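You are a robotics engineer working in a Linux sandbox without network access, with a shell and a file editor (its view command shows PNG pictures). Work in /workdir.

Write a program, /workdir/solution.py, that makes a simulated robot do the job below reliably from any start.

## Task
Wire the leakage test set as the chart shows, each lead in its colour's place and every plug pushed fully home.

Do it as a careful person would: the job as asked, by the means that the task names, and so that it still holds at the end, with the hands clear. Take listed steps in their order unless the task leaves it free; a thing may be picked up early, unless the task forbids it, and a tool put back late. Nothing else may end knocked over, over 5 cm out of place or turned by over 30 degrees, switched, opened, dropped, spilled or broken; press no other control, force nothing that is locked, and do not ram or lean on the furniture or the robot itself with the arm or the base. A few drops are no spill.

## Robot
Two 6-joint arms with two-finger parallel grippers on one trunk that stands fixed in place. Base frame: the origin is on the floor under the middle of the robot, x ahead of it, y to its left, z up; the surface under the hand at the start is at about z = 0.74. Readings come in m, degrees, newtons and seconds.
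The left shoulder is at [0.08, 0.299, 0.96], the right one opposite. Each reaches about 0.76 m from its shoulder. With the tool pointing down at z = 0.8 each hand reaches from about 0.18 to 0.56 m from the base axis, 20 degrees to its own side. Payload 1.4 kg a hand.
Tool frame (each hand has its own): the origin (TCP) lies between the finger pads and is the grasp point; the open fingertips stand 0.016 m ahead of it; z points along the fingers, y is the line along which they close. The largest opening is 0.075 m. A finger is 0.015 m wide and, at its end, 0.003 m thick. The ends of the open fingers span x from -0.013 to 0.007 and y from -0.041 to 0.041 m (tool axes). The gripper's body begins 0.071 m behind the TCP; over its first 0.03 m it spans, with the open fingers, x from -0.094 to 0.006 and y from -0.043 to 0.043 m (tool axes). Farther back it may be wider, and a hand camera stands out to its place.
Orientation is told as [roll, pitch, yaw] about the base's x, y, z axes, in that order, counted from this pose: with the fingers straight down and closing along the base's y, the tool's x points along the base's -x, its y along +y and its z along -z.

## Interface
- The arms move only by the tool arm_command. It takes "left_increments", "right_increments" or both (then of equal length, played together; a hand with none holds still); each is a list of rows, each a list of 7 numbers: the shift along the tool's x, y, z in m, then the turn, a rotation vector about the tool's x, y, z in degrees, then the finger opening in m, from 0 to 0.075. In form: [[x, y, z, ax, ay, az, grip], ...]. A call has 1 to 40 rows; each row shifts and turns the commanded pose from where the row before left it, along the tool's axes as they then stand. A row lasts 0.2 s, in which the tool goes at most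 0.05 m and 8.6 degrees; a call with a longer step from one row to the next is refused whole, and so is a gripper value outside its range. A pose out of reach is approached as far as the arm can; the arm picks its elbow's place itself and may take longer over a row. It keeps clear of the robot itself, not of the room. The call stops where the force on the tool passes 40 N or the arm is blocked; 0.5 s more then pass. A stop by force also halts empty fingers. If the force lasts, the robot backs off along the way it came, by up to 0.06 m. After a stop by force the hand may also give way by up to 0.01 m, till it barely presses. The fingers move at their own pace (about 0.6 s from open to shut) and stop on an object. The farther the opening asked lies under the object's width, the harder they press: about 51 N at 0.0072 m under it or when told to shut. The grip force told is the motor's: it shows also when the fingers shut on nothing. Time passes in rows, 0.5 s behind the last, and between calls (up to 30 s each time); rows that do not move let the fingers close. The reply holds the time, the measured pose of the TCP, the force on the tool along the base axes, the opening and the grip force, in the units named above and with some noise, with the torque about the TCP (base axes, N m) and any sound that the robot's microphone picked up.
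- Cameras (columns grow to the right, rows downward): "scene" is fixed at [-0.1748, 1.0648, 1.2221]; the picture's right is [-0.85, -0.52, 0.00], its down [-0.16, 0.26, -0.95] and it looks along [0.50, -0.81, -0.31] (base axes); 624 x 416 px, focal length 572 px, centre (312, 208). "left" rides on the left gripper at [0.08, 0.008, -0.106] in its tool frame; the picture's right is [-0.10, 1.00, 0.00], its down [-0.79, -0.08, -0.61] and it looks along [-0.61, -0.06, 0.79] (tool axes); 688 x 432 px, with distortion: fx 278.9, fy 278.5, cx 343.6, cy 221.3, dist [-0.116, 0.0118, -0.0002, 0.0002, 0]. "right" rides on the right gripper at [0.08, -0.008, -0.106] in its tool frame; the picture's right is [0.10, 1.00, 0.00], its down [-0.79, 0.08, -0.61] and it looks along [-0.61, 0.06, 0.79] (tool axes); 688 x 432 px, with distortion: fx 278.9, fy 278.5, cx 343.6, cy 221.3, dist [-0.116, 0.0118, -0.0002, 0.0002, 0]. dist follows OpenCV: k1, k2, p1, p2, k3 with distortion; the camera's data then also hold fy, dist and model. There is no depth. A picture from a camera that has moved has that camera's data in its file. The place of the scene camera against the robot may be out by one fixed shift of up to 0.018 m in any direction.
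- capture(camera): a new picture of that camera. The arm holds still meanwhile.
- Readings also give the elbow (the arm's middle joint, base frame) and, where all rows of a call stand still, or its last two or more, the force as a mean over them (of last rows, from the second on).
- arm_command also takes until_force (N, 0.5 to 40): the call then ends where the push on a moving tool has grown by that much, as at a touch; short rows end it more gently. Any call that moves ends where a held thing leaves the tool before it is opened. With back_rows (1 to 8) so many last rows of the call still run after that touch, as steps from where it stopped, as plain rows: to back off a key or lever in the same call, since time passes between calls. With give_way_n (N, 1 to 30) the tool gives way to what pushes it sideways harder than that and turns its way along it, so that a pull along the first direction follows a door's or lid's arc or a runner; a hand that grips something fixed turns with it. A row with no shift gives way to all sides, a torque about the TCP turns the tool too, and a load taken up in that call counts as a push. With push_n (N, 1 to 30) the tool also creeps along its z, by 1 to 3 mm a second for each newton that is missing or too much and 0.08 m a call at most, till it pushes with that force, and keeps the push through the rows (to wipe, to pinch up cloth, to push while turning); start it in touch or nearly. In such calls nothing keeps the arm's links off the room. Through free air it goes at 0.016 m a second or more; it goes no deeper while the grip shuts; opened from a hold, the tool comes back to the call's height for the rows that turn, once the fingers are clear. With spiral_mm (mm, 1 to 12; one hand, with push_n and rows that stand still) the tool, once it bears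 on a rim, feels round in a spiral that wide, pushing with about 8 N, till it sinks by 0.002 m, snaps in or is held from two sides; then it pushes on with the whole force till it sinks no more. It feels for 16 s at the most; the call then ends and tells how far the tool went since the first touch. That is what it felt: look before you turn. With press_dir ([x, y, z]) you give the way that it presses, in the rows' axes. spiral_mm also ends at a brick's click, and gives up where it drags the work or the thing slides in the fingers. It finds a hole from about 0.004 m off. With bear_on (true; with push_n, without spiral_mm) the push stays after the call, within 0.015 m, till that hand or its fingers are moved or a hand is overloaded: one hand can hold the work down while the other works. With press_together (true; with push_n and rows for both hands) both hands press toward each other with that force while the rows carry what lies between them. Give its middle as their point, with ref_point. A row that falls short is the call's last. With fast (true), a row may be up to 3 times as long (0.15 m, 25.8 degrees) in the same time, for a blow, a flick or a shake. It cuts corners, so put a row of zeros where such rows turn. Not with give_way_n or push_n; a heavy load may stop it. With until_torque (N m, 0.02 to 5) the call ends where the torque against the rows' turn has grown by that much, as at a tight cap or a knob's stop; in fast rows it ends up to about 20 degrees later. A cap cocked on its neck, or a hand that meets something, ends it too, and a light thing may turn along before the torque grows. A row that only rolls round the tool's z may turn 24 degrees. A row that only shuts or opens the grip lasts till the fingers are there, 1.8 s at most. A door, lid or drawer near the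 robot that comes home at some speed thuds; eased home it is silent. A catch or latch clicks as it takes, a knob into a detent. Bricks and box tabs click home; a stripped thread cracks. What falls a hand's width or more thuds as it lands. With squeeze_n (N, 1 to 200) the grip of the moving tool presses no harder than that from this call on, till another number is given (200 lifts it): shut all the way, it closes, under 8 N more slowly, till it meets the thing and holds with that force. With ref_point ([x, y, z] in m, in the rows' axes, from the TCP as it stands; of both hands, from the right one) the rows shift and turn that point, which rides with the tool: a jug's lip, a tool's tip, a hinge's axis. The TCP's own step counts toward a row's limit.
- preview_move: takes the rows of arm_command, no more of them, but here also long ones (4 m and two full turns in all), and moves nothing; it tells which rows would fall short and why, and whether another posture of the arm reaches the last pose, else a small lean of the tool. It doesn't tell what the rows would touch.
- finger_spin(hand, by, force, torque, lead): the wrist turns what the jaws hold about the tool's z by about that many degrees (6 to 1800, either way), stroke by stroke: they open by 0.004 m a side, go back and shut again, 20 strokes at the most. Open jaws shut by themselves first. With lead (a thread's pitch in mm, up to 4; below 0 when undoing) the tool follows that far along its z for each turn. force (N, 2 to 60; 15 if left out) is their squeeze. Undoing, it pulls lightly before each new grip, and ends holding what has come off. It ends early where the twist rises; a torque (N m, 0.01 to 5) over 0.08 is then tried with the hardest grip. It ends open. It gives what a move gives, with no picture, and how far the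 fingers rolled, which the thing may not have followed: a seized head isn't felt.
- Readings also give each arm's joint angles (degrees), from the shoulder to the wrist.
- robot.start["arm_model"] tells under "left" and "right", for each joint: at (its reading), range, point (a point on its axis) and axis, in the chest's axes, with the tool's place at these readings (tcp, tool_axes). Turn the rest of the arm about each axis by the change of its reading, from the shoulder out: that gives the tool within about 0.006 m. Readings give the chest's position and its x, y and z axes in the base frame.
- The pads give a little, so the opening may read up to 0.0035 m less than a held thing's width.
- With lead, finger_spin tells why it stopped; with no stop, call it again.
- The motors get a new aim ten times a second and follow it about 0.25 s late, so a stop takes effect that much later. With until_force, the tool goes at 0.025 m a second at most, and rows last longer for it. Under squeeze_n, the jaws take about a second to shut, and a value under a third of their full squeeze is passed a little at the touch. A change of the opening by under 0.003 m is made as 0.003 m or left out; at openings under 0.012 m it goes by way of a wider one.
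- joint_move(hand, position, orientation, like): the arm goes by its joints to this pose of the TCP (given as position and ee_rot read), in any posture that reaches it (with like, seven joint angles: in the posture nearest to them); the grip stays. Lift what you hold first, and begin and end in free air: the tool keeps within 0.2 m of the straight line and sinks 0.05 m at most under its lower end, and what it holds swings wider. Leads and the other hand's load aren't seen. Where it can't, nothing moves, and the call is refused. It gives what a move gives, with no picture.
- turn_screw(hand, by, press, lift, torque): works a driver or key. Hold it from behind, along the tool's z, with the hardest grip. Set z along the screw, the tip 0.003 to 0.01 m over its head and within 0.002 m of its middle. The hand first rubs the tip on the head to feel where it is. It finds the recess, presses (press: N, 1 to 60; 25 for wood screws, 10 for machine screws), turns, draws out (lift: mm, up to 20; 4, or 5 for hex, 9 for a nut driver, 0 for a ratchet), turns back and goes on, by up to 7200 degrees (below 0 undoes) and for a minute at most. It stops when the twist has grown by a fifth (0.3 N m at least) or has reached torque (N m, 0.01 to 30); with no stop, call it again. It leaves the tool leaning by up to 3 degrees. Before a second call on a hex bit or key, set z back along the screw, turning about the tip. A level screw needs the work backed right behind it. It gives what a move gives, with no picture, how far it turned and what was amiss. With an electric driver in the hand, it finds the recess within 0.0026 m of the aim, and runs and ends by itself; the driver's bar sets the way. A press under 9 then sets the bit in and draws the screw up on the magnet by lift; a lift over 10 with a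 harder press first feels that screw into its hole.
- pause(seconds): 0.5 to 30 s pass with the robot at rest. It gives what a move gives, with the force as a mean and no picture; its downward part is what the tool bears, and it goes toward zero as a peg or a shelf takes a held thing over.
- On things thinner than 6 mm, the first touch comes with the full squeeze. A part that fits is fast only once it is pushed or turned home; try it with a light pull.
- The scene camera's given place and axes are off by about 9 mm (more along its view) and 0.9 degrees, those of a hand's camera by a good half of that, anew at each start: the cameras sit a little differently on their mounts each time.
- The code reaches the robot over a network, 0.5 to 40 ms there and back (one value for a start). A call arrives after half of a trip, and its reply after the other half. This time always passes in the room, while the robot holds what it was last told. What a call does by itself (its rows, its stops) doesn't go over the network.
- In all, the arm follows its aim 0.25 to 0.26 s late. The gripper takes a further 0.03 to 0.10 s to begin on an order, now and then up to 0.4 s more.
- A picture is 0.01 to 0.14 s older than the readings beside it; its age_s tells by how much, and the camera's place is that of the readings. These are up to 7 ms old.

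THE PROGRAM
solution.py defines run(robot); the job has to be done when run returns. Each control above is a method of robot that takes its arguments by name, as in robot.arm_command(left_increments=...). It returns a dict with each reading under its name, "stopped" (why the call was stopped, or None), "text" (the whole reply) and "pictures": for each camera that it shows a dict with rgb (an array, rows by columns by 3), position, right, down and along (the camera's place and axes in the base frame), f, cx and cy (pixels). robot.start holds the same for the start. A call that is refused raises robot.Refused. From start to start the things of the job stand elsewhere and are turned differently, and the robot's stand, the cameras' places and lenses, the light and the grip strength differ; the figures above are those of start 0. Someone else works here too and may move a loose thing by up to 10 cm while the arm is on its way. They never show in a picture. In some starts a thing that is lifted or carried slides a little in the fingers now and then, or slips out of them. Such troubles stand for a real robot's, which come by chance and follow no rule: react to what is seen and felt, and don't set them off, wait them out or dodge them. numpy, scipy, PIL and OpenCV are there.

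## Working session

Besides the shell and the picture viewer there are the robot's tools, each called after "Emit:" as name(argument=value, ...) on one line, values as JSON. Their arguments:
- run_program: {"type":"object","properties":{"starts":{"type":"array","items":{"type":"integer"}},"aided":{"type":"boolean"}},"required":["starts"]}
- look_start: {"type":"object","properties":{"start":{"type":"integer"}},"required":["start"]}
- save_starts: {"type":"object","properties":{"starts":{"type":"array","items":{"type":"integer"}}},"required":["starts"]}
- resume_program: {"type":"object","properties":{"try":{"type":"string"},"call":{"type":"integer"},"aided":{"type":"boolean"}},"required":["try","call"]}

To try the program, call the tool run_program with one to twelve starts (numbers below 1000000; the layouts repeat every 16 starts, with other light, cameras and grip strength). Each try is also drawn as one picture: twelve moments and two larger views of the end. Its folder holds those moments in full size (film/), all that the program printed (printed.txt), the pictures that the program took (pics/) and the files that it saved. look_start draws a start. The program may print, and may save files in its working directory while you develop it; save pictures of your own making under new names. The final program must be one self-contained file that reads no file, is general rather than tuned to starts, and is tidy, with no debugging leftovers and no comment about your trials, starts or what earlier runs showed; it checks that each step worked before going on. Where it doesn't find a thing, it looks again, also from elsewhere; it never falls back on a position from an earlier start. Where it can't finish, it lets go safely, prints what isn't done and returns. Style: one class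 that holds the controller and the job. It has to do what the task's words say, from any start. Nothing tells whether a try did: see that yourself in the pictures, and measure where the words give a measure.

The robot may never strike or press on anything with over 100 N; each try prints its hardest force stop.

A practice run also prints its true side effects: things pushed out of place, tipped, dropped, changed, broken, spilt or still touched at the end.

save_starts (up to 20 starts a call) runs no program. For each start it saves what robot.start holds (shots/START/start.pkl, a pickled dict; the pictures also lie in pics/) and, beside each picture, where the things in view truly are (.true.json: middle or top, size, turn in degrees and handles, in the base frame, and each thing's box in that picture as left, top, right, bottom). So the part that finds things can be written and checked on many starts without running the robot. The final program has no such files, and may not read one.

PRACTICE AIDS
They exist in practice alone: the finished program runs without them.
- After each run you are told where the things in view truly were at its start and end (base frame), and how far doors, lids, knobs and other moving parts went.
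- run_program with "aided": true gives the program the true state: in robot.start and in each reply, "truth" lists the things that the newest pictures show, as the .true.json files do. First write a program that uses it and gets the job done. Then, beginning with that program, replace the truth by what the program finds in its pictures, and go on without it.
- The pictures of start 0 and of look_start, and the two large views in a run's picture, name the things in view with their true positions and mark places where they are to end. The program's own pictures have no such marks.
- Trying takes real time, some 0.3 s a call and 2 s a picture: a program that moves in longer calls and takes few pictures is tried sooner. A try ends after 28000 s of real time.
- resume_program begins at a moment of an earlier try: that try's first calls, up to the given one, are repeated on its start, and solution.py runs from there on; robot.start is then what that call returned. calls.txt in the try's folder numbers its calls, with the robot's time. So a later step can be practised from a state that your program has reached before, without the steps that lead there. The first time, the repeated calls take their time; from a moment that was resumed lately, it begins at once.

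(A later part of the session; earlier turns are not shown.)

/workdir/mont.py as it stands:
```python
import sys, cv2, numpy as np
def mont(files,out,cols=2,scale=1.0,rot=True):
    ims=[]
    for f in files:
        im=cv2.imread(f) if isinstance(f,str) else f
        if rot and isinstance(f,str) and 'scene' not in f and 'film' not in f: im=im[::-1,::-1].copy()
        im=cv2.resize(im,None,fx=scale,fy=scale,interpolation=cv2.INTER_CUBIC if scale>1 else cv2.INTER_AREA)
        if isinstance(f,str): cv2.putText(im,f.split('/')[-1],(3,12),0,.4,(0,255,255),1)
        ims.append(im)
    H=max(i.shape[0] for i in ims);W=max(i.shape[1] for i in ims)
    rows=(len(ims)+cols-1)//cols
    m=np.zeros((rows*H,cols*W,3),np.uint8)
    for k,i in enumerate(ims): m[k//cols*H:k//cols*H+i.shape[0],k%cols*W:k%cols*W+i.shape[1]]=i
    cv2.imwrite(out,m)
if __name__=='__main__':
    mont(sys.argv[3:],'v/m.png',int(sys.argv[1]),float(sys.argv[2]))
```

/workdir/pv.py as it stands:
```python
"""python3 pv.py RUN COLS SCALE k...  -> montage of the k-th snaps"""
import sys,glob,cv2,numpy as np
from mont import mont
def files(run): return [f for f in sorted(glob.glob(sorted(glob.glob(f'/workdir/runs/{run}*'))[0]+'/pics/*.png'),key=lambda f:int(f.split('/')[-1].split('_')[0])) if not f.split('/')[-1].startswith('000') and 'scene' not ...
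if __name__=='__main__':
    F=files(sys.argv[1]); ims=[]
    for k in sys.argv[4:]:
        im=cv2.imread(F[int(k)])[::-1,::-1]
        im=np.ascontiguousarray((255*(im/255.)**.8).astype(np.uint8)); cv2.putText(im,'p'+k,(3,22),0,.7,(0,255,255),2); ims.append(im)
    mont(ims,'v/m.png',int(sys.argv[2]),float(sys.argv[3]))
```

Emit:
run_program(starts=[103,7,15,6,2,4,14], aided=true)

```text
start 103: the program ran to its end; ended at 808 s after 498 calls; force stops 0; side effects: none; picture: runs/027_start103/film.png
truly, at the start (base frame, m): blue test lead middle [0.238, 0.28, 0.744]; blue banana plug middle [0.339, 0.351, 0.747], turned -68.0 degrees; blue banana plug middle [0.35, 0.308, 0.747], turned -62.0 degrees; black test lead middle [0.242, 0.255, 0.746]; black banana plug middle [0.364, 0.254, 0.747], turned -101.0 degrees; black banana plug middle [0.352, 0.21, 0.747], turned -101.0 degrees; green test lead middle [0.26, 0.119, 0.744]; green banana plug middle [0.376, 0.151, 0.747], turned -86.0 degrees; green banana plug middle [0.379, 0.105, 0.747], turned -86.0 degrees; red test lead middle [0.267, 0.06, 0.743]; red banana plug middle [0.387, 0.063, 0.747], turned -100.0 degrees; red banana plug middle [0.379, 0.017, 0.747], turned -100.0 degrees; yellow test lead middle [0.305, -0.07, 0.743]; yellow banana plug middle [0.422, -0.043, 0.747], turned -88.0 degrees; yellow banana plug middle [0.423, -0.089, 0.747], turned -88.0 degrees; dial panel middle [0.33, -0.388, 0.768], turned -90.0 degrees
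truly, at the end (base frame, m): blue test lead middle [0.421, 0.059, 0.79]; blue banana plug middle [0.482, 0.098, 0.78], turned -89.0 degrees; blue banana plug middle [0.482, -0.077, 0.78], turned 91.0 degrees; black test lead middle [0.417, 0.189, 0.784]; black banana plug middle [0.482, 0.332, 0.78], turned -88.0 degrees; black banana plug middle [0.482, 0.138, 0.78], turned -90.0 degrees; green test lead middle [0.367, 0.025, 0.759]; green banana plug middle [0.482, 0.058, 0.78], turned -90.0 degrees; green banana plug middle [0.482, 0.002, 0.78], turned -90.0 degrees; red test lead middle [0.416, 0.204, 0.779]; red banana plug middle [0.482, 0.293, 0.78], turned -90.0 degrees; red banana plug middle [0.482, 0.233, 0.78], turned -90.0 degrees; yellow test lead middle [0.386, 0.063, 0.765]; yellow banana plug middle [0.482, 0.193, 0.78], turned -90.0 degrees; yellow banana plug middle [0.482, -0.038, 0.78], turned -90.0 degrees; dial panel middle [0.33, -0.388, 0.768], turned -90.0 degrees
                                                                                                                                                                                                                                                                                                                                                                                                                                                                                                                                                                                                                                                                                                                                                                                                                                                                                                                                                                                                                                                                                                                                                                                                                                                                                                                                                                                                                                             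                                                                                                                                                                                                                                                                                                                                                                                                                                                                                                                                                                                                                                                                                                                                                                                                                                                                                                                                                                                                                                                                                                                                             faulty []

start 7: the program ran to its end; ended at 868 s after 557 calls; force stops 0; side effects: none; picture: runs/027_start7/film.png
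truly, at the start (base frame, m): blue test lead middle [0.238, 0.28, 0.744]; blue banana plug middle [0.339, 0.351, 0.747], turned -68.0 degrees; blue banana plug middle [0.35, 0.308, 0.747], turned -62.0 degrees; black test lead middle [0.242, 0.255, 0.746]; black banana plug middle [0.364, 0.254, 0.747], turned -101.0 degrees; black banana plug middle [0.352, 0.21, 0.747], turned -101.0 degrees; green test lead middle [0.26, 0.119, 0.744]; green banana plug middle [0.376, 0.151, 0.747], turned -86.0 degrees; green banana plug middle [0.379, 0.105, 0.747], turned -86.0 degrees; red test lead middle [0.267, 0.06, 0.743]; red banana plug middle [0.387, 0.063, 0.747], turned -100.0 degrees; red banana plug middle [0.379, 0.017, 0.747], turned -100.0 degrees; yellow test lead middle [0.305, -0.07, 0.743]; yellow banana plug middle [0.422, -0.043, 0.747], turned -88.0 degrees; yellow banana plug middle [0.423, -0.089, 0.747], turned -88.0 degrees; green pointer knob middle [0.31, -0.16, 0.749], turned -75.0 degrees
truly, at the end (base frame, m): blue test lead middle [0.412, 0.06, 0.779]; blue banana plug middle [0.482, -0.078, 0.78], turned -91.0 degrees; blue banana plug middle [0.482, 0.098, 0.78], turned -167.0 degrees; black test lead middle [0.413, 0.191, 0.784]; black banana plug middle [0.482, 0.333, 0.78], turned -89.0 degrees; black banana plug middle [0.482, 0.138, 0.78], turned -90.0 degrees; green test lead middle [0.367, 0.025, 0.758]; green banana plug middle [0.482, 0.058, 0.78], turned -90.0 degrees; green banana plug middle [0.482, 0.002, 0.78], turned -90.0 degrees; red test lead middle [0.389, 0.218, 0.774]; red banana plug middle [0.482, 0.293, 0.78], turned -90.0 degrees; red banana plug middle [0.482, 0.233, 0.78], turned -90.0 degrees; yellow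 test lead middle [0.385, 0.065, 0.766]; yellow banana plug middle [0.482, 0.193, 0.78], turned -90.0 degrees; yellow banana plug middle [0.482, -0.038, 0.78], turned -90.0 degrees; dial panel middle [0.33, -0.388, 0.768], turned -90.0 degrees
                                                                                                                                                                                                                                                                                                                                                                                                                                                                                                                                                                                                                                                                                                                                                                                                                                                                                                                                                                                                                                                                                                                                                                                                                                                                                                                                                                                                                                                                                                                                                                                                                                                                                                                                                                                                                                                                                                                                                                                                                                                                                                                                                                                                                                            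                                                                                                                                                                                                                                                                                                                                              faulty []

start 15: the program ran to its end; ended at 976 s after 628 calls; force stops 0; side effects: none; picture: runs/027_start15/film.png
truly, at the start (base frame, m): blue test lead middle [0.287, 0.076, 0.743]; blue banana plug middle [0.391, 0.136, 0.747], turned -71.0 degrees; blue banana plug middle [0.406, 0.092, 0.747], turned -71.0 degrees; black test lead middle [0.376, 0.112, 0.744]; black banana plug middle [0.496, 0.129, 0.747], turned -96.0 degrees; black banana plug middle [0.491, 0.083, 0.747], turned -96.0 degrees; green test lead middle [0.354, 0.003, 0.743]; green banana plug middle [0.471, 0.032, 0.747], turned -87.0 degrees; green banana plug middle [0.473, -0.014, 0.747], turned -87.0 degrees; red test lead middle [0.357, -0.091, 0.743]; red banana plug middle [0.475, -0.113, 0.747], turned -112.0 degrees; red banana plug middle [0.458, -0.156, 0.747], turned -112.0 degrees; yellow test lead middle [0.339, -0.267, 0.743]; yellow banana plug middle [0.459, -0.264, 0.747], turned -100.0 degrees; yellow banana plug middle [0.451, -0.31, 0.747], turned -100.0 degrees; green pointer knob middle [0.36, -0.36, 0.749], turned -75.0 degrees
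truly, at the end (base frame, m): blue test lead middle [0.441, -0.188, 0.77]; blue banana plug middle [0.533, -0.278, 0.78], turned -90.0 degrees; blue banana plug middle [0.532, -0.102, 0.78], turned -90.0 degrees; black test lead middle [0.424, 0.037, 0.758]; black banana plug middle [0.532, 0.133, 0.78], turned -90.0 degrees; black banana plug middle [0.532, -0.062, 0.78], turned -90.0 degrees; green test lead middle [0.421, -0.186, 0.763]; green banana plug middle [0.532, -0.142, 0.78], turned -127.0 degrees; green banana plug middle [0.533, -0.198, 0.78], turned -90.0 degrees; red test lead middle [0.417, 0.068, 0.76]; red banana plug middle [0.532, 0.093, 0.78], turned -90.0 degrees; red banana plug middle [0.532, 0.033, 0.78], turned -90.0 degrees; yellow test lead middle [0.431, -0.125, 0.759]; yellow banana plug middle [0.532, -0.007, 0.78], turned -90.0 degrees; yellow banana plug middle [0.533, -0.238, 0.78], turned -90.0 degrees; yellow switch deck middle [0.357, -0.419, 0.767], turned -110.0 degrees
                                                                                                                                                                                                                                                                                                                                                                                                                                                                                                                                                                                                                                                                                                                                                                                                                                                                                                                                                                                                                                                                                                                                                                                                                                                                                                                                                                                                                          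                                                                                                                                                                                                                                                                                                                                                                                                                                                                                                                                                                                                                                                                                                                                                                                                                                                                                                                                                                                                                                                                                                                                                                faulty []

start 6: the program ran to its end; ended at 1081 s after 686 calls; force stops 0; side effects: none; picture: runs/027_start6/film.png
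truly, at the start (base frame, m): blue test lead middle [0.349, 0.206, 0.744]; blue banana plug middle [0.45, 0.27, 0.747], turned -66.0 degrees; blue banana plug middle [0.468, 0.227, 0.747], turned -71.0 degrees; black test lead middle [0.374, 0.146, 0.743]; black banana plug middle [0.491, 0.178, 0.747], turned -83.0 degrees; black banana plug middle [0.493, 0.133, 0.747], turned -86.0 degrees; green test lead middle [0.313, 0.013, 0.743]; green banana plug middle [0.417, 0.072, 0.747], turned -72.0 degrees; green banana plug middle [0.432, 0.028, 0.747], turned -72.0 degrees; red test lead middle [0.307, -0.102, 0.743]; red banana plug middle [0.417, -0.054, 0.747], turned -77.0 degrees; red banana plug middle [0.427, -0.098, 0.747], turned -77.0 degrees; yellow test lead middle [0.369, -0.202, 0.743]; yellow banana plug middle [0.481, -0.157, 0.747], turned -78.0 degrees; yellow banana plug middle [0.49, -0.203, 0.747], turned -79.0 degrees; dial panel middle [0.38, -0.488, 0.768], turned -90.0 degrees
truly, at the end (base frame, m): blue test lead middle [0.442, -0.089, 0.769]; blue banana plug middle [0.533, -0.178, 0.78], turned -90.0 degrees; blue banana plug middle [0.532, -0.002, 0.78], turned -90.0 degrees; black test lead middle [0.424, 0.131, 0.759]; black banana plug middle [0.532, 0.233, 0.78], turned -90.0 degrees; black banana plug middle [0.532, 0.038, 0.78], turned -90.0 degrees; green test lead middle [0.417, -0.074, 0.757]; green banana plug middle [0.532, -0.042, 0.78], turned -90.0 degrees; green banana plug middle [0.532, -0.098, 0.78], turned -90.0 degrees; red test lead middle [0.417, 0.166, 0.76]; red banana plug middle [0.532, 0.193, 0.78], turned -90.0 degrees; red banana plug middle [0.532, 0.133, 0.78], turned -90.0 degrees; yellow test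 lead middle [0.429, -0.021, 0.763]; yellow banana plug middle [0.532, 0.093, 0.78], turned -90.0 degrees; yellow banana plug middle [0.532, -0.138, 0.78], turned -90.0 degrees; dial panel middle [0.38, -0.488, 0.768], turned -90.0 degrees
                                                                                                                                                                                                                                                                                                                                                                                                                                                                                                                                                                                                                                                                                                                                                                                                                                                                                                                                                                                                                                                                                                                                                                                                                                                                                                                                                                                                                                                                                                                                                                                                                                                                                                                                                                                                                                                                                                                                                                                                                                                                                                                                                                                                                                                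                                                                                                                                                                                                                                                                                                                                          faulty []

start 2: the program ran to its end; ended at 1022 s after 656 calls; force stops 0; side effects: none; picture: runs/027_start2/film.png
truly, at the start (base frame, m): blue test lead middle [0.301, 0.216, 0.744]; blue banana plug middle [0.392, 0.296, 0.747], turned -58.0 degrees; blue banana plug middle [0.415, 0.256, 0.747], turned -59.0 degrees; black test lead middle [0.325, 0.231, 0.743]; black banana plug middle [0.439, 0.193, 0.747], turned -119.0 degrees; black banana plug middle [0.417, 0.153, 0.747], turned -120.0 degrees; green test lead middle [0.295, 0.106, 0.743]; green banana plug middle [0.415, 0.094, 0.747], turned -107.0 degrees; green banana plug middle [0.402, 0.05, 0.747], turned -107.0 degrees; red test lead middle [0.298, -0.024, 0.743]; red banana plug middle [0.417, -0.009, 0.747], turned -94.0 degrees; red banana plug middle [0.414, -0.055, 0.747], turned -94.0 degrees; yellow test lead middle [0.29, -0.142, 0.743]; yellow banana plug middle [0.395, -0.098, 0.747], turned -68.0 degrees; yellow banana plug middle [0.412, -0.14, 0.747], turned -68.0 degrees; dial panel middle [0.33, -0.438, 0.768], turned -90.0 degrees
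truly, at the end (base frame, m): blue test lead middle [0.4, 0.0, 0.775]; blue banana plug middle [0.482, -0.128, 0.78], turned -149.0 degrees; blue banana plug middle [0.482, 0.048, 0.78], turned -90.0 degrees; black test lead middle [0.392, 0.156, 0.775]; black banana plug middle [0.482, 0.283, 0.78], turned -89.0 degrees; black banana plug middle [0.482, 0.088, 0.78], turned -90.0 degrees; green test lead middle [0.367, -0.025, 0.759]; green banana plug middle [0.482, 0.008, 0.78], turned -90.0 degrees; green banana plug middle [0.482, -0.048, 0.78], turned -90.0 degrees; red test lead middle [0.365, 0.208, 0.767]; red banana plug middle [0.482, 0.243, 0.78], turned -90.0 degrees; red banana plug middle [0.482, 0.183, 0.78], turned -90.0 degrees; yellow test lead middle [0.381, 0.02, 0.763]; yellow banana plug middle [0.482, 0.143, 0.78], turned -90.0 degrees; yellow banana plug middle [0.482, -0.088, 0.78], turned -90.0 degrees; dial panel middle [0.33, -0.438, 0.768], turned -90.0 degrees
                                                                                                                                                                                                                                                                                                                                                                                                                                                                                                                                                                                                                                                                                                                                                                                                                                                                                                                                                                                                                                                                                                                                                                                                                                                                                                                                                                                                                                             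                                                                                                                                                                                                                                                                                                                                                                                                                                                                                                                                                                                                                                                                                                                                                                                                                                                                                                                                                                                                                                                                                                                                             faulty []

start 4: the program ran to its end; ended at 1063 s after 689 calls; force stops 0; side effects: none; picture: runs/027_start4/film.png
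truly, at the start (base frame, m): blue test lead middle [0.329, 0.189, 0.743]; blue banana plug middle [0.418, 0.27, 0.747], turned -58.0 degrees; blue banana plug middle [0.442, 0.231, 0.747], turned -58.0 degrees; black test lead middle [0.285, 0.097, 0.744]; black banana plug middle [0.391, 0.147, 0.747], turned -71.0 degrees; black banana plug middle [0.406, 0.106, 0.747], turned -84.0 degrees; green test lead middle [0.297, 0.074, 0.744]; green banana plug middle [0.42, 0.05, 0.747], turned -112.0 degrees; green banana plug middle [0.39, 0.009, 0.747], turned -108.0 degrees; red test lead middle [0.327, -0.027, 0.743]; red banana plug middle [0.446, -0.043, 0.747], turned -109.0 degrees; red banana plug middle [0.431, -0.086, 0.747], turned -109.0 degrees; yellow test lead middle [0.307, -0.122, 0.743]; yellow banana plug middle [0.421, -0.159, 0.747], turned -119.0 degrees; yellow banana plug middle [0.399, -0.199, 0.747], turned -119.0 degrees; dial panel middle [0.33, -0.488, 0.768], turned -90.0 degrees
truly, at the end (base frame, m): blue test lead middle [0.39, -0.085, 0.781]; blue banana plug middle [0.482, -0.178, 0.78], turned -42.0 degrees; blue banana plug middle [0.482, -0.002, 0.78], turned -90.0 degrees; black test lead middle [0.377, 0.129, 0.756]; black banana plug middle [0.482, 0.233, 0.78], turned -90.0 degrees; black banana plug middle [0.482, 0.038, 0.78], turned -90.0 degrees; green test lead middle [0.367, -0.071, 0.773]; green banana plug middle [0.482, -0.042, 0.78], turned -90.0 degrees; green banana plug middle [0.482, -0.098, 0.78], turned 90.0 degrees; red test lead middle [0.367, 0.162, 0.759]; red banana plug middle [0.482, 0.193, 0.78], turned -90.0 degrees; red banana plug middle [0.482, 0.133, 0.78], turned -90.0 degrees; yellow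 test lead middle [0.381, -0.027, 0.757]; yellow banana plug middle [0.482, 0.093, 0.78], turned -90.0 degrees; yellow banana plug middle [0.483, -0.138, 0.78], turned -90.0 degrees; dial panel middle [0.33, -0.488, 0.768], turned -90.0 degrees
                                                                                                                                                                                                                                                                                                                                                                                                                                                                                                                                                                                                                                                                                                                                                                                                                                                                                                                                                                                                                                                                                                                                                                                                                                                                                                                                                                                                                                                                                                                                                                                                                                                                                                                                                                                                                                                                                                                                                                                                                                                                                                                                                                                                                                           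                                                                                                                                                                                                                                                                                                                                               faulty []

start 14: the program ran to its end; ended at 1286 s after 799 calls; force stops 1, the hardest at 40 N; side effects: none; picture: runs/027_start14/film.png
truly, at the start (base frame, m): blue test lead middle [0.367, 0.197, 0.743]; blue banana plug middle [0.484, 0.222, 0.747], turned -89.0 degrees; blue banana plug middle [0.485, 0.176, 0.747], turned -89.0 degrees; black test lead middle [0.281, 0.073, 0.743]; black banana plug middle [0.399, 0.095, 0.747], turned -91.0 degrees; black banana plug middle [0.398, 0.049, 0.747], turned -91.0 degrees; green test lead middle [0.357, -0.043, 0.743]; green banana plug middle [0.47, -0.003, 0.747], turned -82.0 degrees; green banana plug middle [0.477, -0.049, 0.747], turned -82.0 degrees; red test lead middle [0.286, -0.131, 0.743]; red banana plug middle [0.397, -0.081, 0.747], turned -76.0 degrees; red banana plug middle [0.403, -0.126, 0.747], turned -78.0 degrees; yellow test lead middle [0.319, -0.2, 0.744]; yellow banana plug middle [0.439, -0.2, 0.747], turned -101.0 degrees; yellow banana plug middle [0.43, -0.245, 0.747], turned -102.0 degrees; green pointer knob middle [0.36, -0.31, 0.749], turned -75.0 degrees
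truly, at the end (base frame, m): blue test lead middle [0.442, -0.141, 0.766]; blue banana plug middle [0.532, -0.228, 0.78], turned -91.0 degrees; blue banana plug middle [0.532, -0.052, 0.78], turned -90.0 degrees; black test lead middle [0.435, 0.059, 0.757]; black banana plug middle [0.532, 0.183, 0.78], turned -89.0 degrees; black banana plug middle [0.532, -0.012, 0.78], turned -90.0 degrees; green test lead middle [0.421, -0.133, 0.757]; green banana plug middle [0.532, -0.092, 0.78], turned -90.0 degrees; green banana plug middle [0.533, -0.148, 0.78], turned -90.0 degrees; red test lead middle [0.456, 0.053, 0.764]; red banana plug middle [0.532, 0.143, 0.78], turned -89.0 degrees; red banana plug middle [0.532, 0.083, 0.78], turned -83.0 degrees; yellow test lead middle [0.463, -0.042, 0.763]; yellow banana plug middle [0.532, 0.043, 0.78], turned -90.0 degrees; yellow banana plug middle [0.532, -0.188, 0.78], turned -91.0 degrees; yellow switch deck middle [0.357, -0.369, 0.767], turned -110.0 degrees
                                                                                                                                                                                                                                                                                                                                                                                                                                                                                                                                                                                                                                                                                                                                                                                                                                                                                                                                                                                                                                                                                                                                                                                                                                                                                                                                                                                                                          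                                                                                                                                                                                                                                                                                                                                                                                                                                                                                                                                                                                                                                                                                                                                                                                                                                                                                                                                                                                                                                                                                                                                                                faulty []
```

```bash
cd /workdir; python3 sm.py 027 | cut -c1-210; grep -c pop runs/027*/printed.txt; python3 - <<'EOF'
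import glob,cv2
from mont import mont
ims=[]
for d in sorted(glob.glob('runs/027*')):
    im=cv2.imread(sorted(glob.glob(d+'/film/*.png'))[-1]); h,w=im.shape[:2]
    im=cv2.resize(im[int(h*.42):int(h*.75),int(w*.25):int(w*.68)],(620,320),interpolation=cv2.INTER_CUBIC); cv2.putText(im,d[9:],(3,20),0,.6,(0,255,255),2); ims.append(im)
print(h,w); mont(ims,'v/m.png',3,1)
EOF
```

```text
== 027_start103
blue None l t0/14 VIA n60 p27 h27 q1.00 laid[-125.5 190. 7. ]
black 4 l t0/28 n83 p34 h-31 q0.79 |1 1 -0 F16/7 d18.5
black 0 l t0/28 n117 p43 h-11 q0.77 |1 1 -1 F18/8 d19.4
red 1 l t0/28 n159 p56 h-9 q1.00 |-1 0 0 F18/8 d16.8
red 2 l t0/28 n198 p65 h-70 q1.00 |1 0 0 F16/7 d18.8
green 7 l t0/28 n246 p79 h-1 q1.00 |2 1 -1 F16/7 d20.6
green 6 r t0/28 n282 p88 h65 q1.00 |0 -0 -0 F16/7 d20.7
yellow 3 l t0/28 n332 p103 h2 q1.00 |-0 0 0 F16/7 d17.6
yellow 8 r t0/28 n366 p112 h-49 q1.00 tilt87 |2 1 -0 F18/10 d20.1 OUT4:0.60/-0.5 SHORT404
blue 5 l t0/28 n417 p125 h100 q0.91 |0 1 -0 F18/8 d19.3
blue 9 l t0/28 n460 p135 h92 q0.43 tilt61 SL3.2/-0.64 SHORT470 SL3.2/-0.80 SL3.2/-0.49 |-0 1 0 F16/7 d21.2
['black', 'red', 'green', 'yellow', 'blue']
real 1356 77 223
faulty []
== 027_start14
blue None l t0/28 VIA n66 p29 h1 q1.00 laid[-120. 210. 7.]
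green None l t0/28 VIA n86 p34 h8 q1.00 laid[-120. 10. 7.]
black 0 l t0/28 n105 p39 h-1 q0.82 |-0 1 -0 F18/10 d17.8
black 4 l t0/28 n146 p48 h-50 q0.83 |-0 1 -0 F18/8 d18.9
red 1 l t0/28 n202 p62 h14 q1.00 |-0 0 -0 F18/10 d17.7
red 2 l t0/28 n242 p71 h-39 q0.99 |0 0 -0 F18/10 d18.0
yellow None l t0/28 VIA n292 p85 h-84 q1.00 laid[-156.8 -180. 7. ] SHORT304
yellow None l t0/28 VIA n314 p90 h-96 q1.00 laid[-196.5 -140. 7. ]
green 7 r t0/28 SHORT330 n335 p95 h8 q1.00 |1 -0 0 F18/8 d18.2
green 6 r t0/28 n370 p104 h18 q1.00 STOP385(ool passed its limit at 40 N) SL4.0/-0.20 HID0.01/0.21/0.35 SL2.5/-0.24 SL5.5/0.55 laid[-116.8 -70. 7. ]
green 6 r t0/28 n413 p112 h7 q1.00 tilt79 |0 0 0 F16/7 d18.2
yellow 8 l t0/28 VIA n470 p129 h-104 q0.63 GAP16 laid[-190.1 -68.6 9. ]
yellow 8 l t0/28/CABLE VIA n495 p136 h-105 q0.50 ERR[2.1, 1.5, 3.2] GAP24
yellow 8 l t0/28 VIA n542 p142 h-103 q0.66 GAP16 laid[-187.7 -69.4 9.6]
yellow 8 l t0/28/CABLE VIA n566 p149 h-104 q0.52 STOP571(nged by as much as was asked) STOP576(nged by as much as was asked) STOP579(nged by as much as was asked) STOP583(nged by as much as was asked) GAP24
yellow 3 l t0/28 n595 p153 h-95 q0.34 |0 1 1 F18/10 d18.6
yellow 8 r t30/28 n639 p163 h-93 q0.95 tilt84 SL2.5/-0.19 SL2.5/-0.28 SL2.5/-0.30 |-2 0 1 F18/8 d14.3
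blue 5 l t0/28 n688 p177 h4 q1.00 |2 0 -1 F18/8 d21.4
blue 9 l t-15/28 VIA n736 p188 h64 q0.94 laid[-156.8 -190. 7. ]
blue 9 r t0/28 n760 p194 h-82 q0.98 |3 0 -2 F18/10 d20.9
['black', 'red', 'green', 'yellow', 'blue']
real 2096 111 256
faulty []
== 027_start15
blue None l t0/28 VIA n62 p27 h18 q0.94 laid[-190. 180. 7.]
green None l t0/28 VIA n81 p32 h3 q1.00 laid[-110. 10. 7.]
green None l t0/28 VIA n101 p37 h2 q1.00 laid[-200. 60. 7.]
black 4 r t0/28 n123 p42 h-16 q0.78 |1 -0 -1 F18/8 d18.7
black 0 l t0/28 n164 p51 h-6 q0.61 |0 1 -0 F16/7 d18.8
blue None l t0/28 VIA n215 p64 h13 q0.97 STOP220(nged by as much as was asked) laid[-160. 220. 7.]
blue None l t0/28 VIA n241 p69 h19 q1.00 laid[-190. 190. 7.]
red 1 l t0/28 n263 p74 h-22 q1.00 |0 0 -0 F18/8 d18.6
red 2 r t0/28 n302 p83 h-64 q1.00 |0 -0 -0 F18/8 d20.0 SHORT329
green 7 r t0/28 n351 p97 h-18 q1.00 |1 -0 0 F18/8 d18.7
green 6 r t0/28 n387 p106 h-17 q0.38 |-2 -0 2 F16/7 d17.5 OUT4:0.66/-0.7
yellow 3 r t0/28 n443 p121 h-10 q1.00 |0 0 0 F18/8 d19.2
yellow 8 r t0/28 n479 p130 h-62 q1.00 |0 -0 0 F16/7 d18.3 OUT4:0.64/-0.5
blue 5 r t0/28 n524 p143 h20 q0.96 |-2 -0 1 F18/10 d18.1
blue 9 r t0/28 n580 p154 h70 q0.99 tilt85 |-3 -0 2 F18/8 d15.2 OUT4:0.59/-0.6
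['black', 'red', 'green', 'yellow', 'blue']
real 1451 82 259
faulty []
== 027_start2
blue None l t0/28 VIA n62 p28 h31 q1.00 laid[-109.9 190. 7. ]
green None l t0/28 VIA n87 p35 h-17 q1.00 laid[-118.5 10. 7. ]
black 0 l t0/28 n106 p40 h-29 q0.75 |0 1 -0 F18/8 d17.3
black 4 l t0/28 n143 p49 h-29 q0.83 |0 1 -1 F18/10 d18.9
red 1 l t0/28 n191 p62 h-4 q1.00 |0 1 -0 F14/6 d18.9
red 2 l t0/28 n225 p71 h-67 q1.00 |0 1 0 F18/9 d17.5
green 7 l t0/28 n277 p85 h-17 q1.00 |1 1 -0 F18/8 d20.4
green 6 r t0/28 n317 p94 h49 q1.00 |1 -0 -0 F18/8 d20.2
yellow 3 l t0/28 n368 p109 h22 q1.00 |-2 1 1 F16/7 d16.0
yellow 8 r t0/28 n408 p118 h-46 q1.00 |2 0 -1 F16/7 d19.3
blue 5 l t0/28 n455 p131 h39 q0.79 STOP460(nged by as much as was asked) STOP463(nged by as much as was asked) STOP466(nged by as much as was asked) STOP470(nged by as much as was asked) GAP24
blue 5 l t0/28 n483 p135 h39 q0.78 STOP490(nged by as much as was asked) STOP494(nged by as much as was asked) STOP497(nged by as much as was asked) STOP501(nged by as much as was asked) GAP24
blue 5 l t0/28/CABLE VIA n517 p141 h39 q0.76 STOP525(nged by as much as was asked) laid[-117.4 210. 7. ]
blue 5 l t0/28 n545 p145 h54 q0.80 |-2 1 1 F18/8 d17.0
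blue 9 l t0/28 VIA n590 p156 h77 q1.00 ERR[0.1, 3.2, 0.4] laid[-117.4 -200. 7. ]
blue 9 r t0/28 n615 p162 h-49 q0.86 |2 1 -1 F18/10 d19.3 OUT4:0.69/-0.1
['black', 'red', 'green', 'yellow', 'blue']
real 1691 88 227
faulty []
== 027_start4
blue None l t0/28 VIA n66 p29 h31 q1.00 laid[-116. 210. 7.]
green None l t0/28 VIA n84 p34 h-23 q1.00 laid[-136. 20. 7.]
black 0 l t0/28 n103 p39 h19 q0.89 |0 1 -0 F18/10 d19.0
black 4 l t0/28 n139 p48 h14 q0.86 |1 0 -1 F18/8 d19.2
red 1 l t0/28 n183 p61 h-19 q1.00 |1 1 0 F16/7 d19.1
red 2 l t0/28 n224 p71 h-60 q1.00 |-0 1 0 F18/8 d18.4
green 7 r t0/28 n275 p86 h-41 q0.75 |-1 0 0 F18/8 d17.7
green 6 l t0/28 n312 p95 h-11 q0.96 tilt85 SL-3.8/0.31 SL-4.0/0.24 SL-3.8/0.20 |4 0 -5 F12/5 d7.0 NOSNAP |-1 1 -1 F12/5 d1.0 NOSNAP SL-2.5/0.12 |-0 0 -4 F12/5 d1.2 NOSNAP |-1 0 -1 F19/15 d18.6 OUT4:0.68/-0.4
yellow 3 l t0/28 n423 p121 h-29 q1.00 |-0 0 0 F16/7 d18.1
yellow 8 r t0/28 n460 p131 h-62 q1.00 |1 0 -0 F18/8 d19.0
blue 5 l t0/28 n507 p144 h22 q0.63 STOP512(nged by as much as was asked) STOP516(nged by as much as was asked) STOP519(nged by as much as was asked) STOP523(nged by as much as was asked) GAP24
blue 5 l t0/28 n536 p148 h23 q0.68 STOP541(nged by as much as was asked) STOP544(nged by as much as was asked) STOP547(nged by as much as was asked) STOP550(nged by as much as was asked) GAP24
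blue 5 l t0/28/CABLE VIA n566 p154 h23 q0.57 laid[-125.4 210. 7. ]
blue 5 l t0/28 n585 p158 h-3 q0.78 |-2 0 1 F16/7 d17.6
blue 9 l t0/0 VIA n625 p169 h76 q1.00 tilt81 laid[-165.4 -190. 7. ] SHORT643
blue 9 r t30/28 n652 p175 h2 q0.53 |-3 1 1 F16/7 d15.2 OUT4:0.69/-0.5
['black', 'red', 'green', 'yellow', 'blue']
real 1746 91 230
faulty []
== 027_start6
blue None l t0/28 VIA n62 p27 h19 q1.00 laid[-119.4 210. 7. ]
green None l t0/28 VIA n82 p32 h18 q1.00 laid[-159.4 30. 7. ]
black 4 l t0/28 n101 p37 h4 q0.73 |0 1 0 F18/8 d19.5
black 0 l t0/28 n141 p46 h12 q0.77 SL0.2/0.18 |1 1 0 F18/10 d17.6
red 1 l t0/28 n192 p60 h13 q1.00 |1 1 -1 F18/8 d18.2
red 2 l t0/28 n229 p69 h-67 q1.00 |-0 0 -0 F18/8 d17.3 OUT1:0.70/-0.2
green 7 r t0/28 n275 p83 h18 q1.00 |-2 0 1 F18/8 d17.2
green 6 r t0/28 n315 p92 h30 q0.99 SL-7.8/-0.09 HID0.00/0.39/0.22 laid[-149.5 68.8 8.6]
green 6 r t0/28/CABLE VIA n343 p100 h72 q0.91 ERR[-0.4, 5.6, -0.9] tilt82 laid[-188.4 20. 7. ]
green 6 r t0/28 n365 p104 h68 q1.00 |2 -0 -1 F18/8 d20.4 OUT4:0.57/-1.5 OUT6:0.68/-0.4
yellow 3 r t0/28 VIA n424 p121 h11 q1.00 laid[-128.4 -10. 7. ]
yellow 3 l t0/28 n448 p127 h32 q1.00 |1 1 -0 F18/10 d19.8
yellow 8 r t0/28 n489 p137 h-49 q1.00 |0 0 -0 F16/7 d19.0 OUT4:0.55/-1.3
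blue 5 l t0/28 n533 p150 h17 q1.00 |-1 1 1 F12/5 d1.1 NOSNAP |-1 0 1 F12/5 d1.4 NOSNAP SL-1.0/0.22 |-1 1 1 F18/8 d17.8
blue 9 l t0/28 VIA n619 p169 h50 q1.00 ERR[-1.5, -1.6, 2.7] tilt85 SHORT629 SHORT630 laid[-118.4 -200. 7. ] SHORT637
blue 9 r t0/28 n646 p175 h-61 q0.99 tilt84 SL-2.3/-0.41 SL-2.3/-0.11 SL-2.0/0.16 |-1 0 -0 F18/11 d18.2 OUT4:0.56/-1.4
['black', 'red', 'green', 'yellow', 'blue']
real 1725 88 247
faulty []
== 027_start7
blue None l t0/14 VIA n60 p27 h27 q1.00 STOP68(nged by as much as was asked) laid[-126.5 190. 7. ]
blue None l t0/14 VIA n79 p32 h9 q1.00 laid[-116.5 190. 7. ]
black 4 l t0/28 n102 p39 h-38 q0.81 |-0 0 -0 F18/10 d17.9
black 0 l t0/28 n142 p48 h-12 q0.82 |1 0 -1 F18/8 d18.5
red 1 l t0/28 n190 p63 h-10 q1.00 |1 1 -0 F18/10 d16.8
red 2 l t0/28 n229 p72 h-69 q1.00 |1 1 -1 F16/7 d18.1
green 7 l t0/28 n280 p86 h0 q1.00 |1 1 -1 F16/7 d20.7
green 6 r t0/28 n322 p96 h62 q1.00 |0 0 -1 F16/7 d20.6 SHORT360
yellow 3 l t0/28 n379 p111 h2 q1.00 |1 1 0 F16/7 d18.5
yellow 8 r t0/28 n419 p120 h-49 q1.00 tilt87 |1 0 -0 F18/10 d19.2 OUT4:0.67/-1.2 SHORT455
blue 5 l t0/28 n468 p133 h62 q0.95 SL-4.8/-0.32 SL-4.5/-0.56 SL-4.8/-0.39 |7 1 -4 F18/10 d24.8
blue 9 l t0/28 n514 p142 h86 q0.91 ERR[-3.2, -0.3, 0.6] |0 0 -0 F18/8 d21.9 OUT4:0.64/0.1
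['black', 'red', 'green', 'yellow', 'blue']
real 1477 84 226
faulty []
runs/027_start103/printed.txt:0
runs/027_start14/printed.txt:0
runs/027_start15/printed.txt:0
runs/027_start2/printed.txt:0
runs/027_start4/printed.txt:0
runs/027_start6/printed.txt:0
runs/027_start7/printed.txt:0
400 640
```

View /workdir/v/m.png

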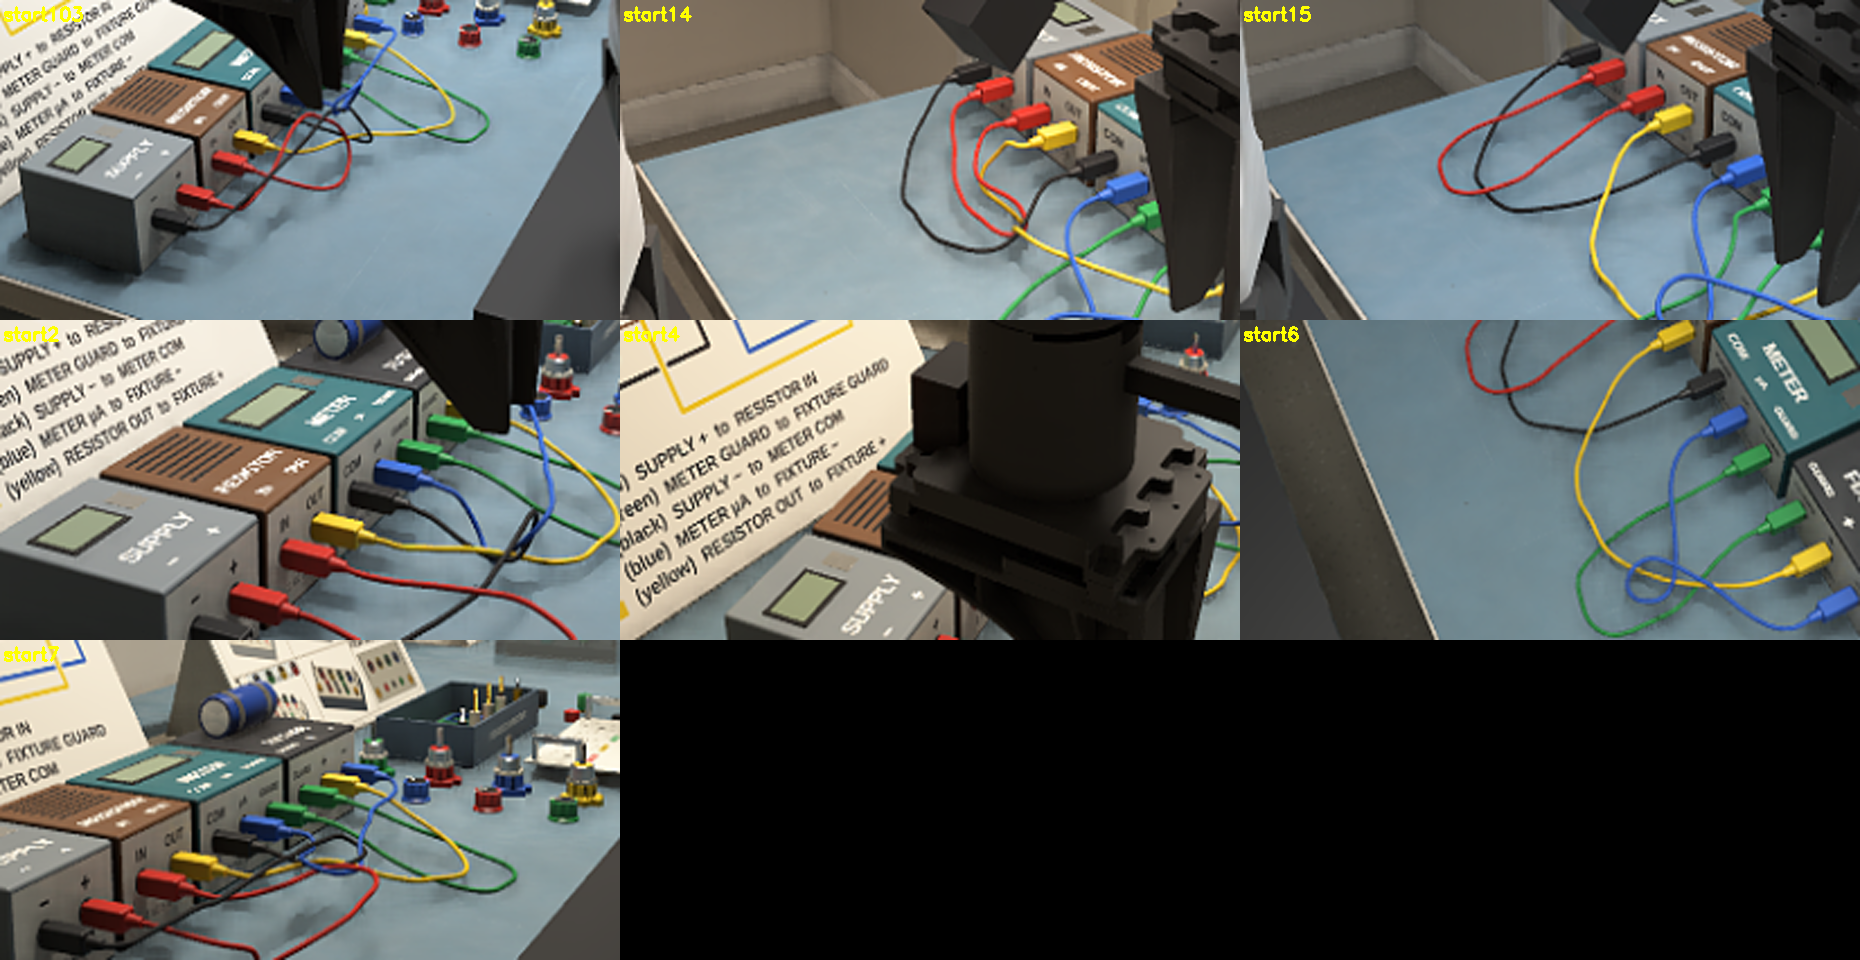

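```bash
cd /workdir; awk '$1>=370 && $1<=392' runs/027_start14/trace.txt | cut -c1-130; grep -n "n37[0-9]\|n38[0-9]\|stop\] 385" runs/027_start14/printed.txt | cut -c1-250; python3 pv.py 027_start14 3 0.9 101 104 105 106 107 108
```

```text
371 586.3 r set_grip<pick<advance<plug_in 2 [-126.3   13.1   54.5] [0 0 1] g0.0 
372 588.3 r follow<move<pick<advance 7 [-106.3    1.3   27. ] [0 0 0] g0.0 
373 590.0 r follow<move<pick<advance 6 [-126.6   13.2   24.3] [ 1 -1 -1] g0.0 
374 590.9 r follow<move<settle<pick 2 [-125.6   13.8   26.1] [ 0 -1 -2] g0.0 
375 592.1 r set_grip<pick<advance<plug_in 2 [-125.2   13.5   26.4] [ 0  0 -1] g24.0 
376 593.6 r follow<move<pick<advance 5 [-123.    13.5   11.9] [-1  0  3] g24.0 
377 594.5 r follow<move<settle<pick 2 [-123.6   13.9    9.2] [-2 -2  4] g24.0 
378 595.5 r follow<move<settle<pick 2 [-124.3   14.7    8.9] [-1 -2  5] g24.0 
379 596.4 r follow<move<settle<pick 2 [-124.2   14.3    7.9] [-1 -1  6] g24.0 
380 597.3 r follow<move<settle<pick 2 [-123.8   13.6    7.8] [0 0 6] g24.0 
381 598.3 r follow<move<settle<pick 2 [-124.    13.7    7.7] [1 1 6] g24.0 
382 599.2 r follow<move<settle<pick 2 [-124.1   13.8    7.2] [0 0 6] g24.0 
383 600.1 r follow<move<settle<pick 2 [-124.5   14.2    7. ] [-1  0  7] g24.0 
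384 601.1 r follow<move<settle<pick 2 [-124.7   14.1    7.3] [0 0 6] g24.0 
385 602.0 r set_grip<pick<advance<plug_in 2 [-122.9   13.3   11.2] [-3 -2  3] g12.8 stopped in r
387 604.6 r follow<move<shift<lift 5 [-134.1    8.4   45.8] [ 1  0 -1] g12.8 
389 620.3 r follow<move<carry<insert 22 [-60.4 -70.4  45. ] [0 0 0] g12.8 
391 621.5 r follow<move<line_up<insert 3 [-51.3 -69.9  40.1] [-7 -1  6] g12.8 
392 622.5 r follow<move<settle<line_up 2 [-51.4 -70.   38. ] [-5  1  7] g12.8 
133: flat green n370 p104 [-112.4   18.9    7. ] h19 p-0.2 q0.591 gap23.7 err [ 1.7  1.6 -1. ] 1 tilt 90
134: hover green n370 p104 [-114.9   17.7    9.5] h18 p-0.1 q0.999 gap23.7 err [-0.8  0.4  1.5] 0 tilt 90
136:   [stop] 385 stopped in row 1 (right hand): the force on the tool passed its limit at 40 N 
137: shut green n386 p105 [-114.6   16.7   10.3] h17 p-0.2 q0.012 gap12.8 err [-10.5  -1.9   2.3] 3 tilt 92
138: lifted green n388 p106 [-126.    11.2   44.2] h17 p-0.9 q0.000 gap12.8 err [-10.9  -1.3   3. ] 3 tilt 91
```

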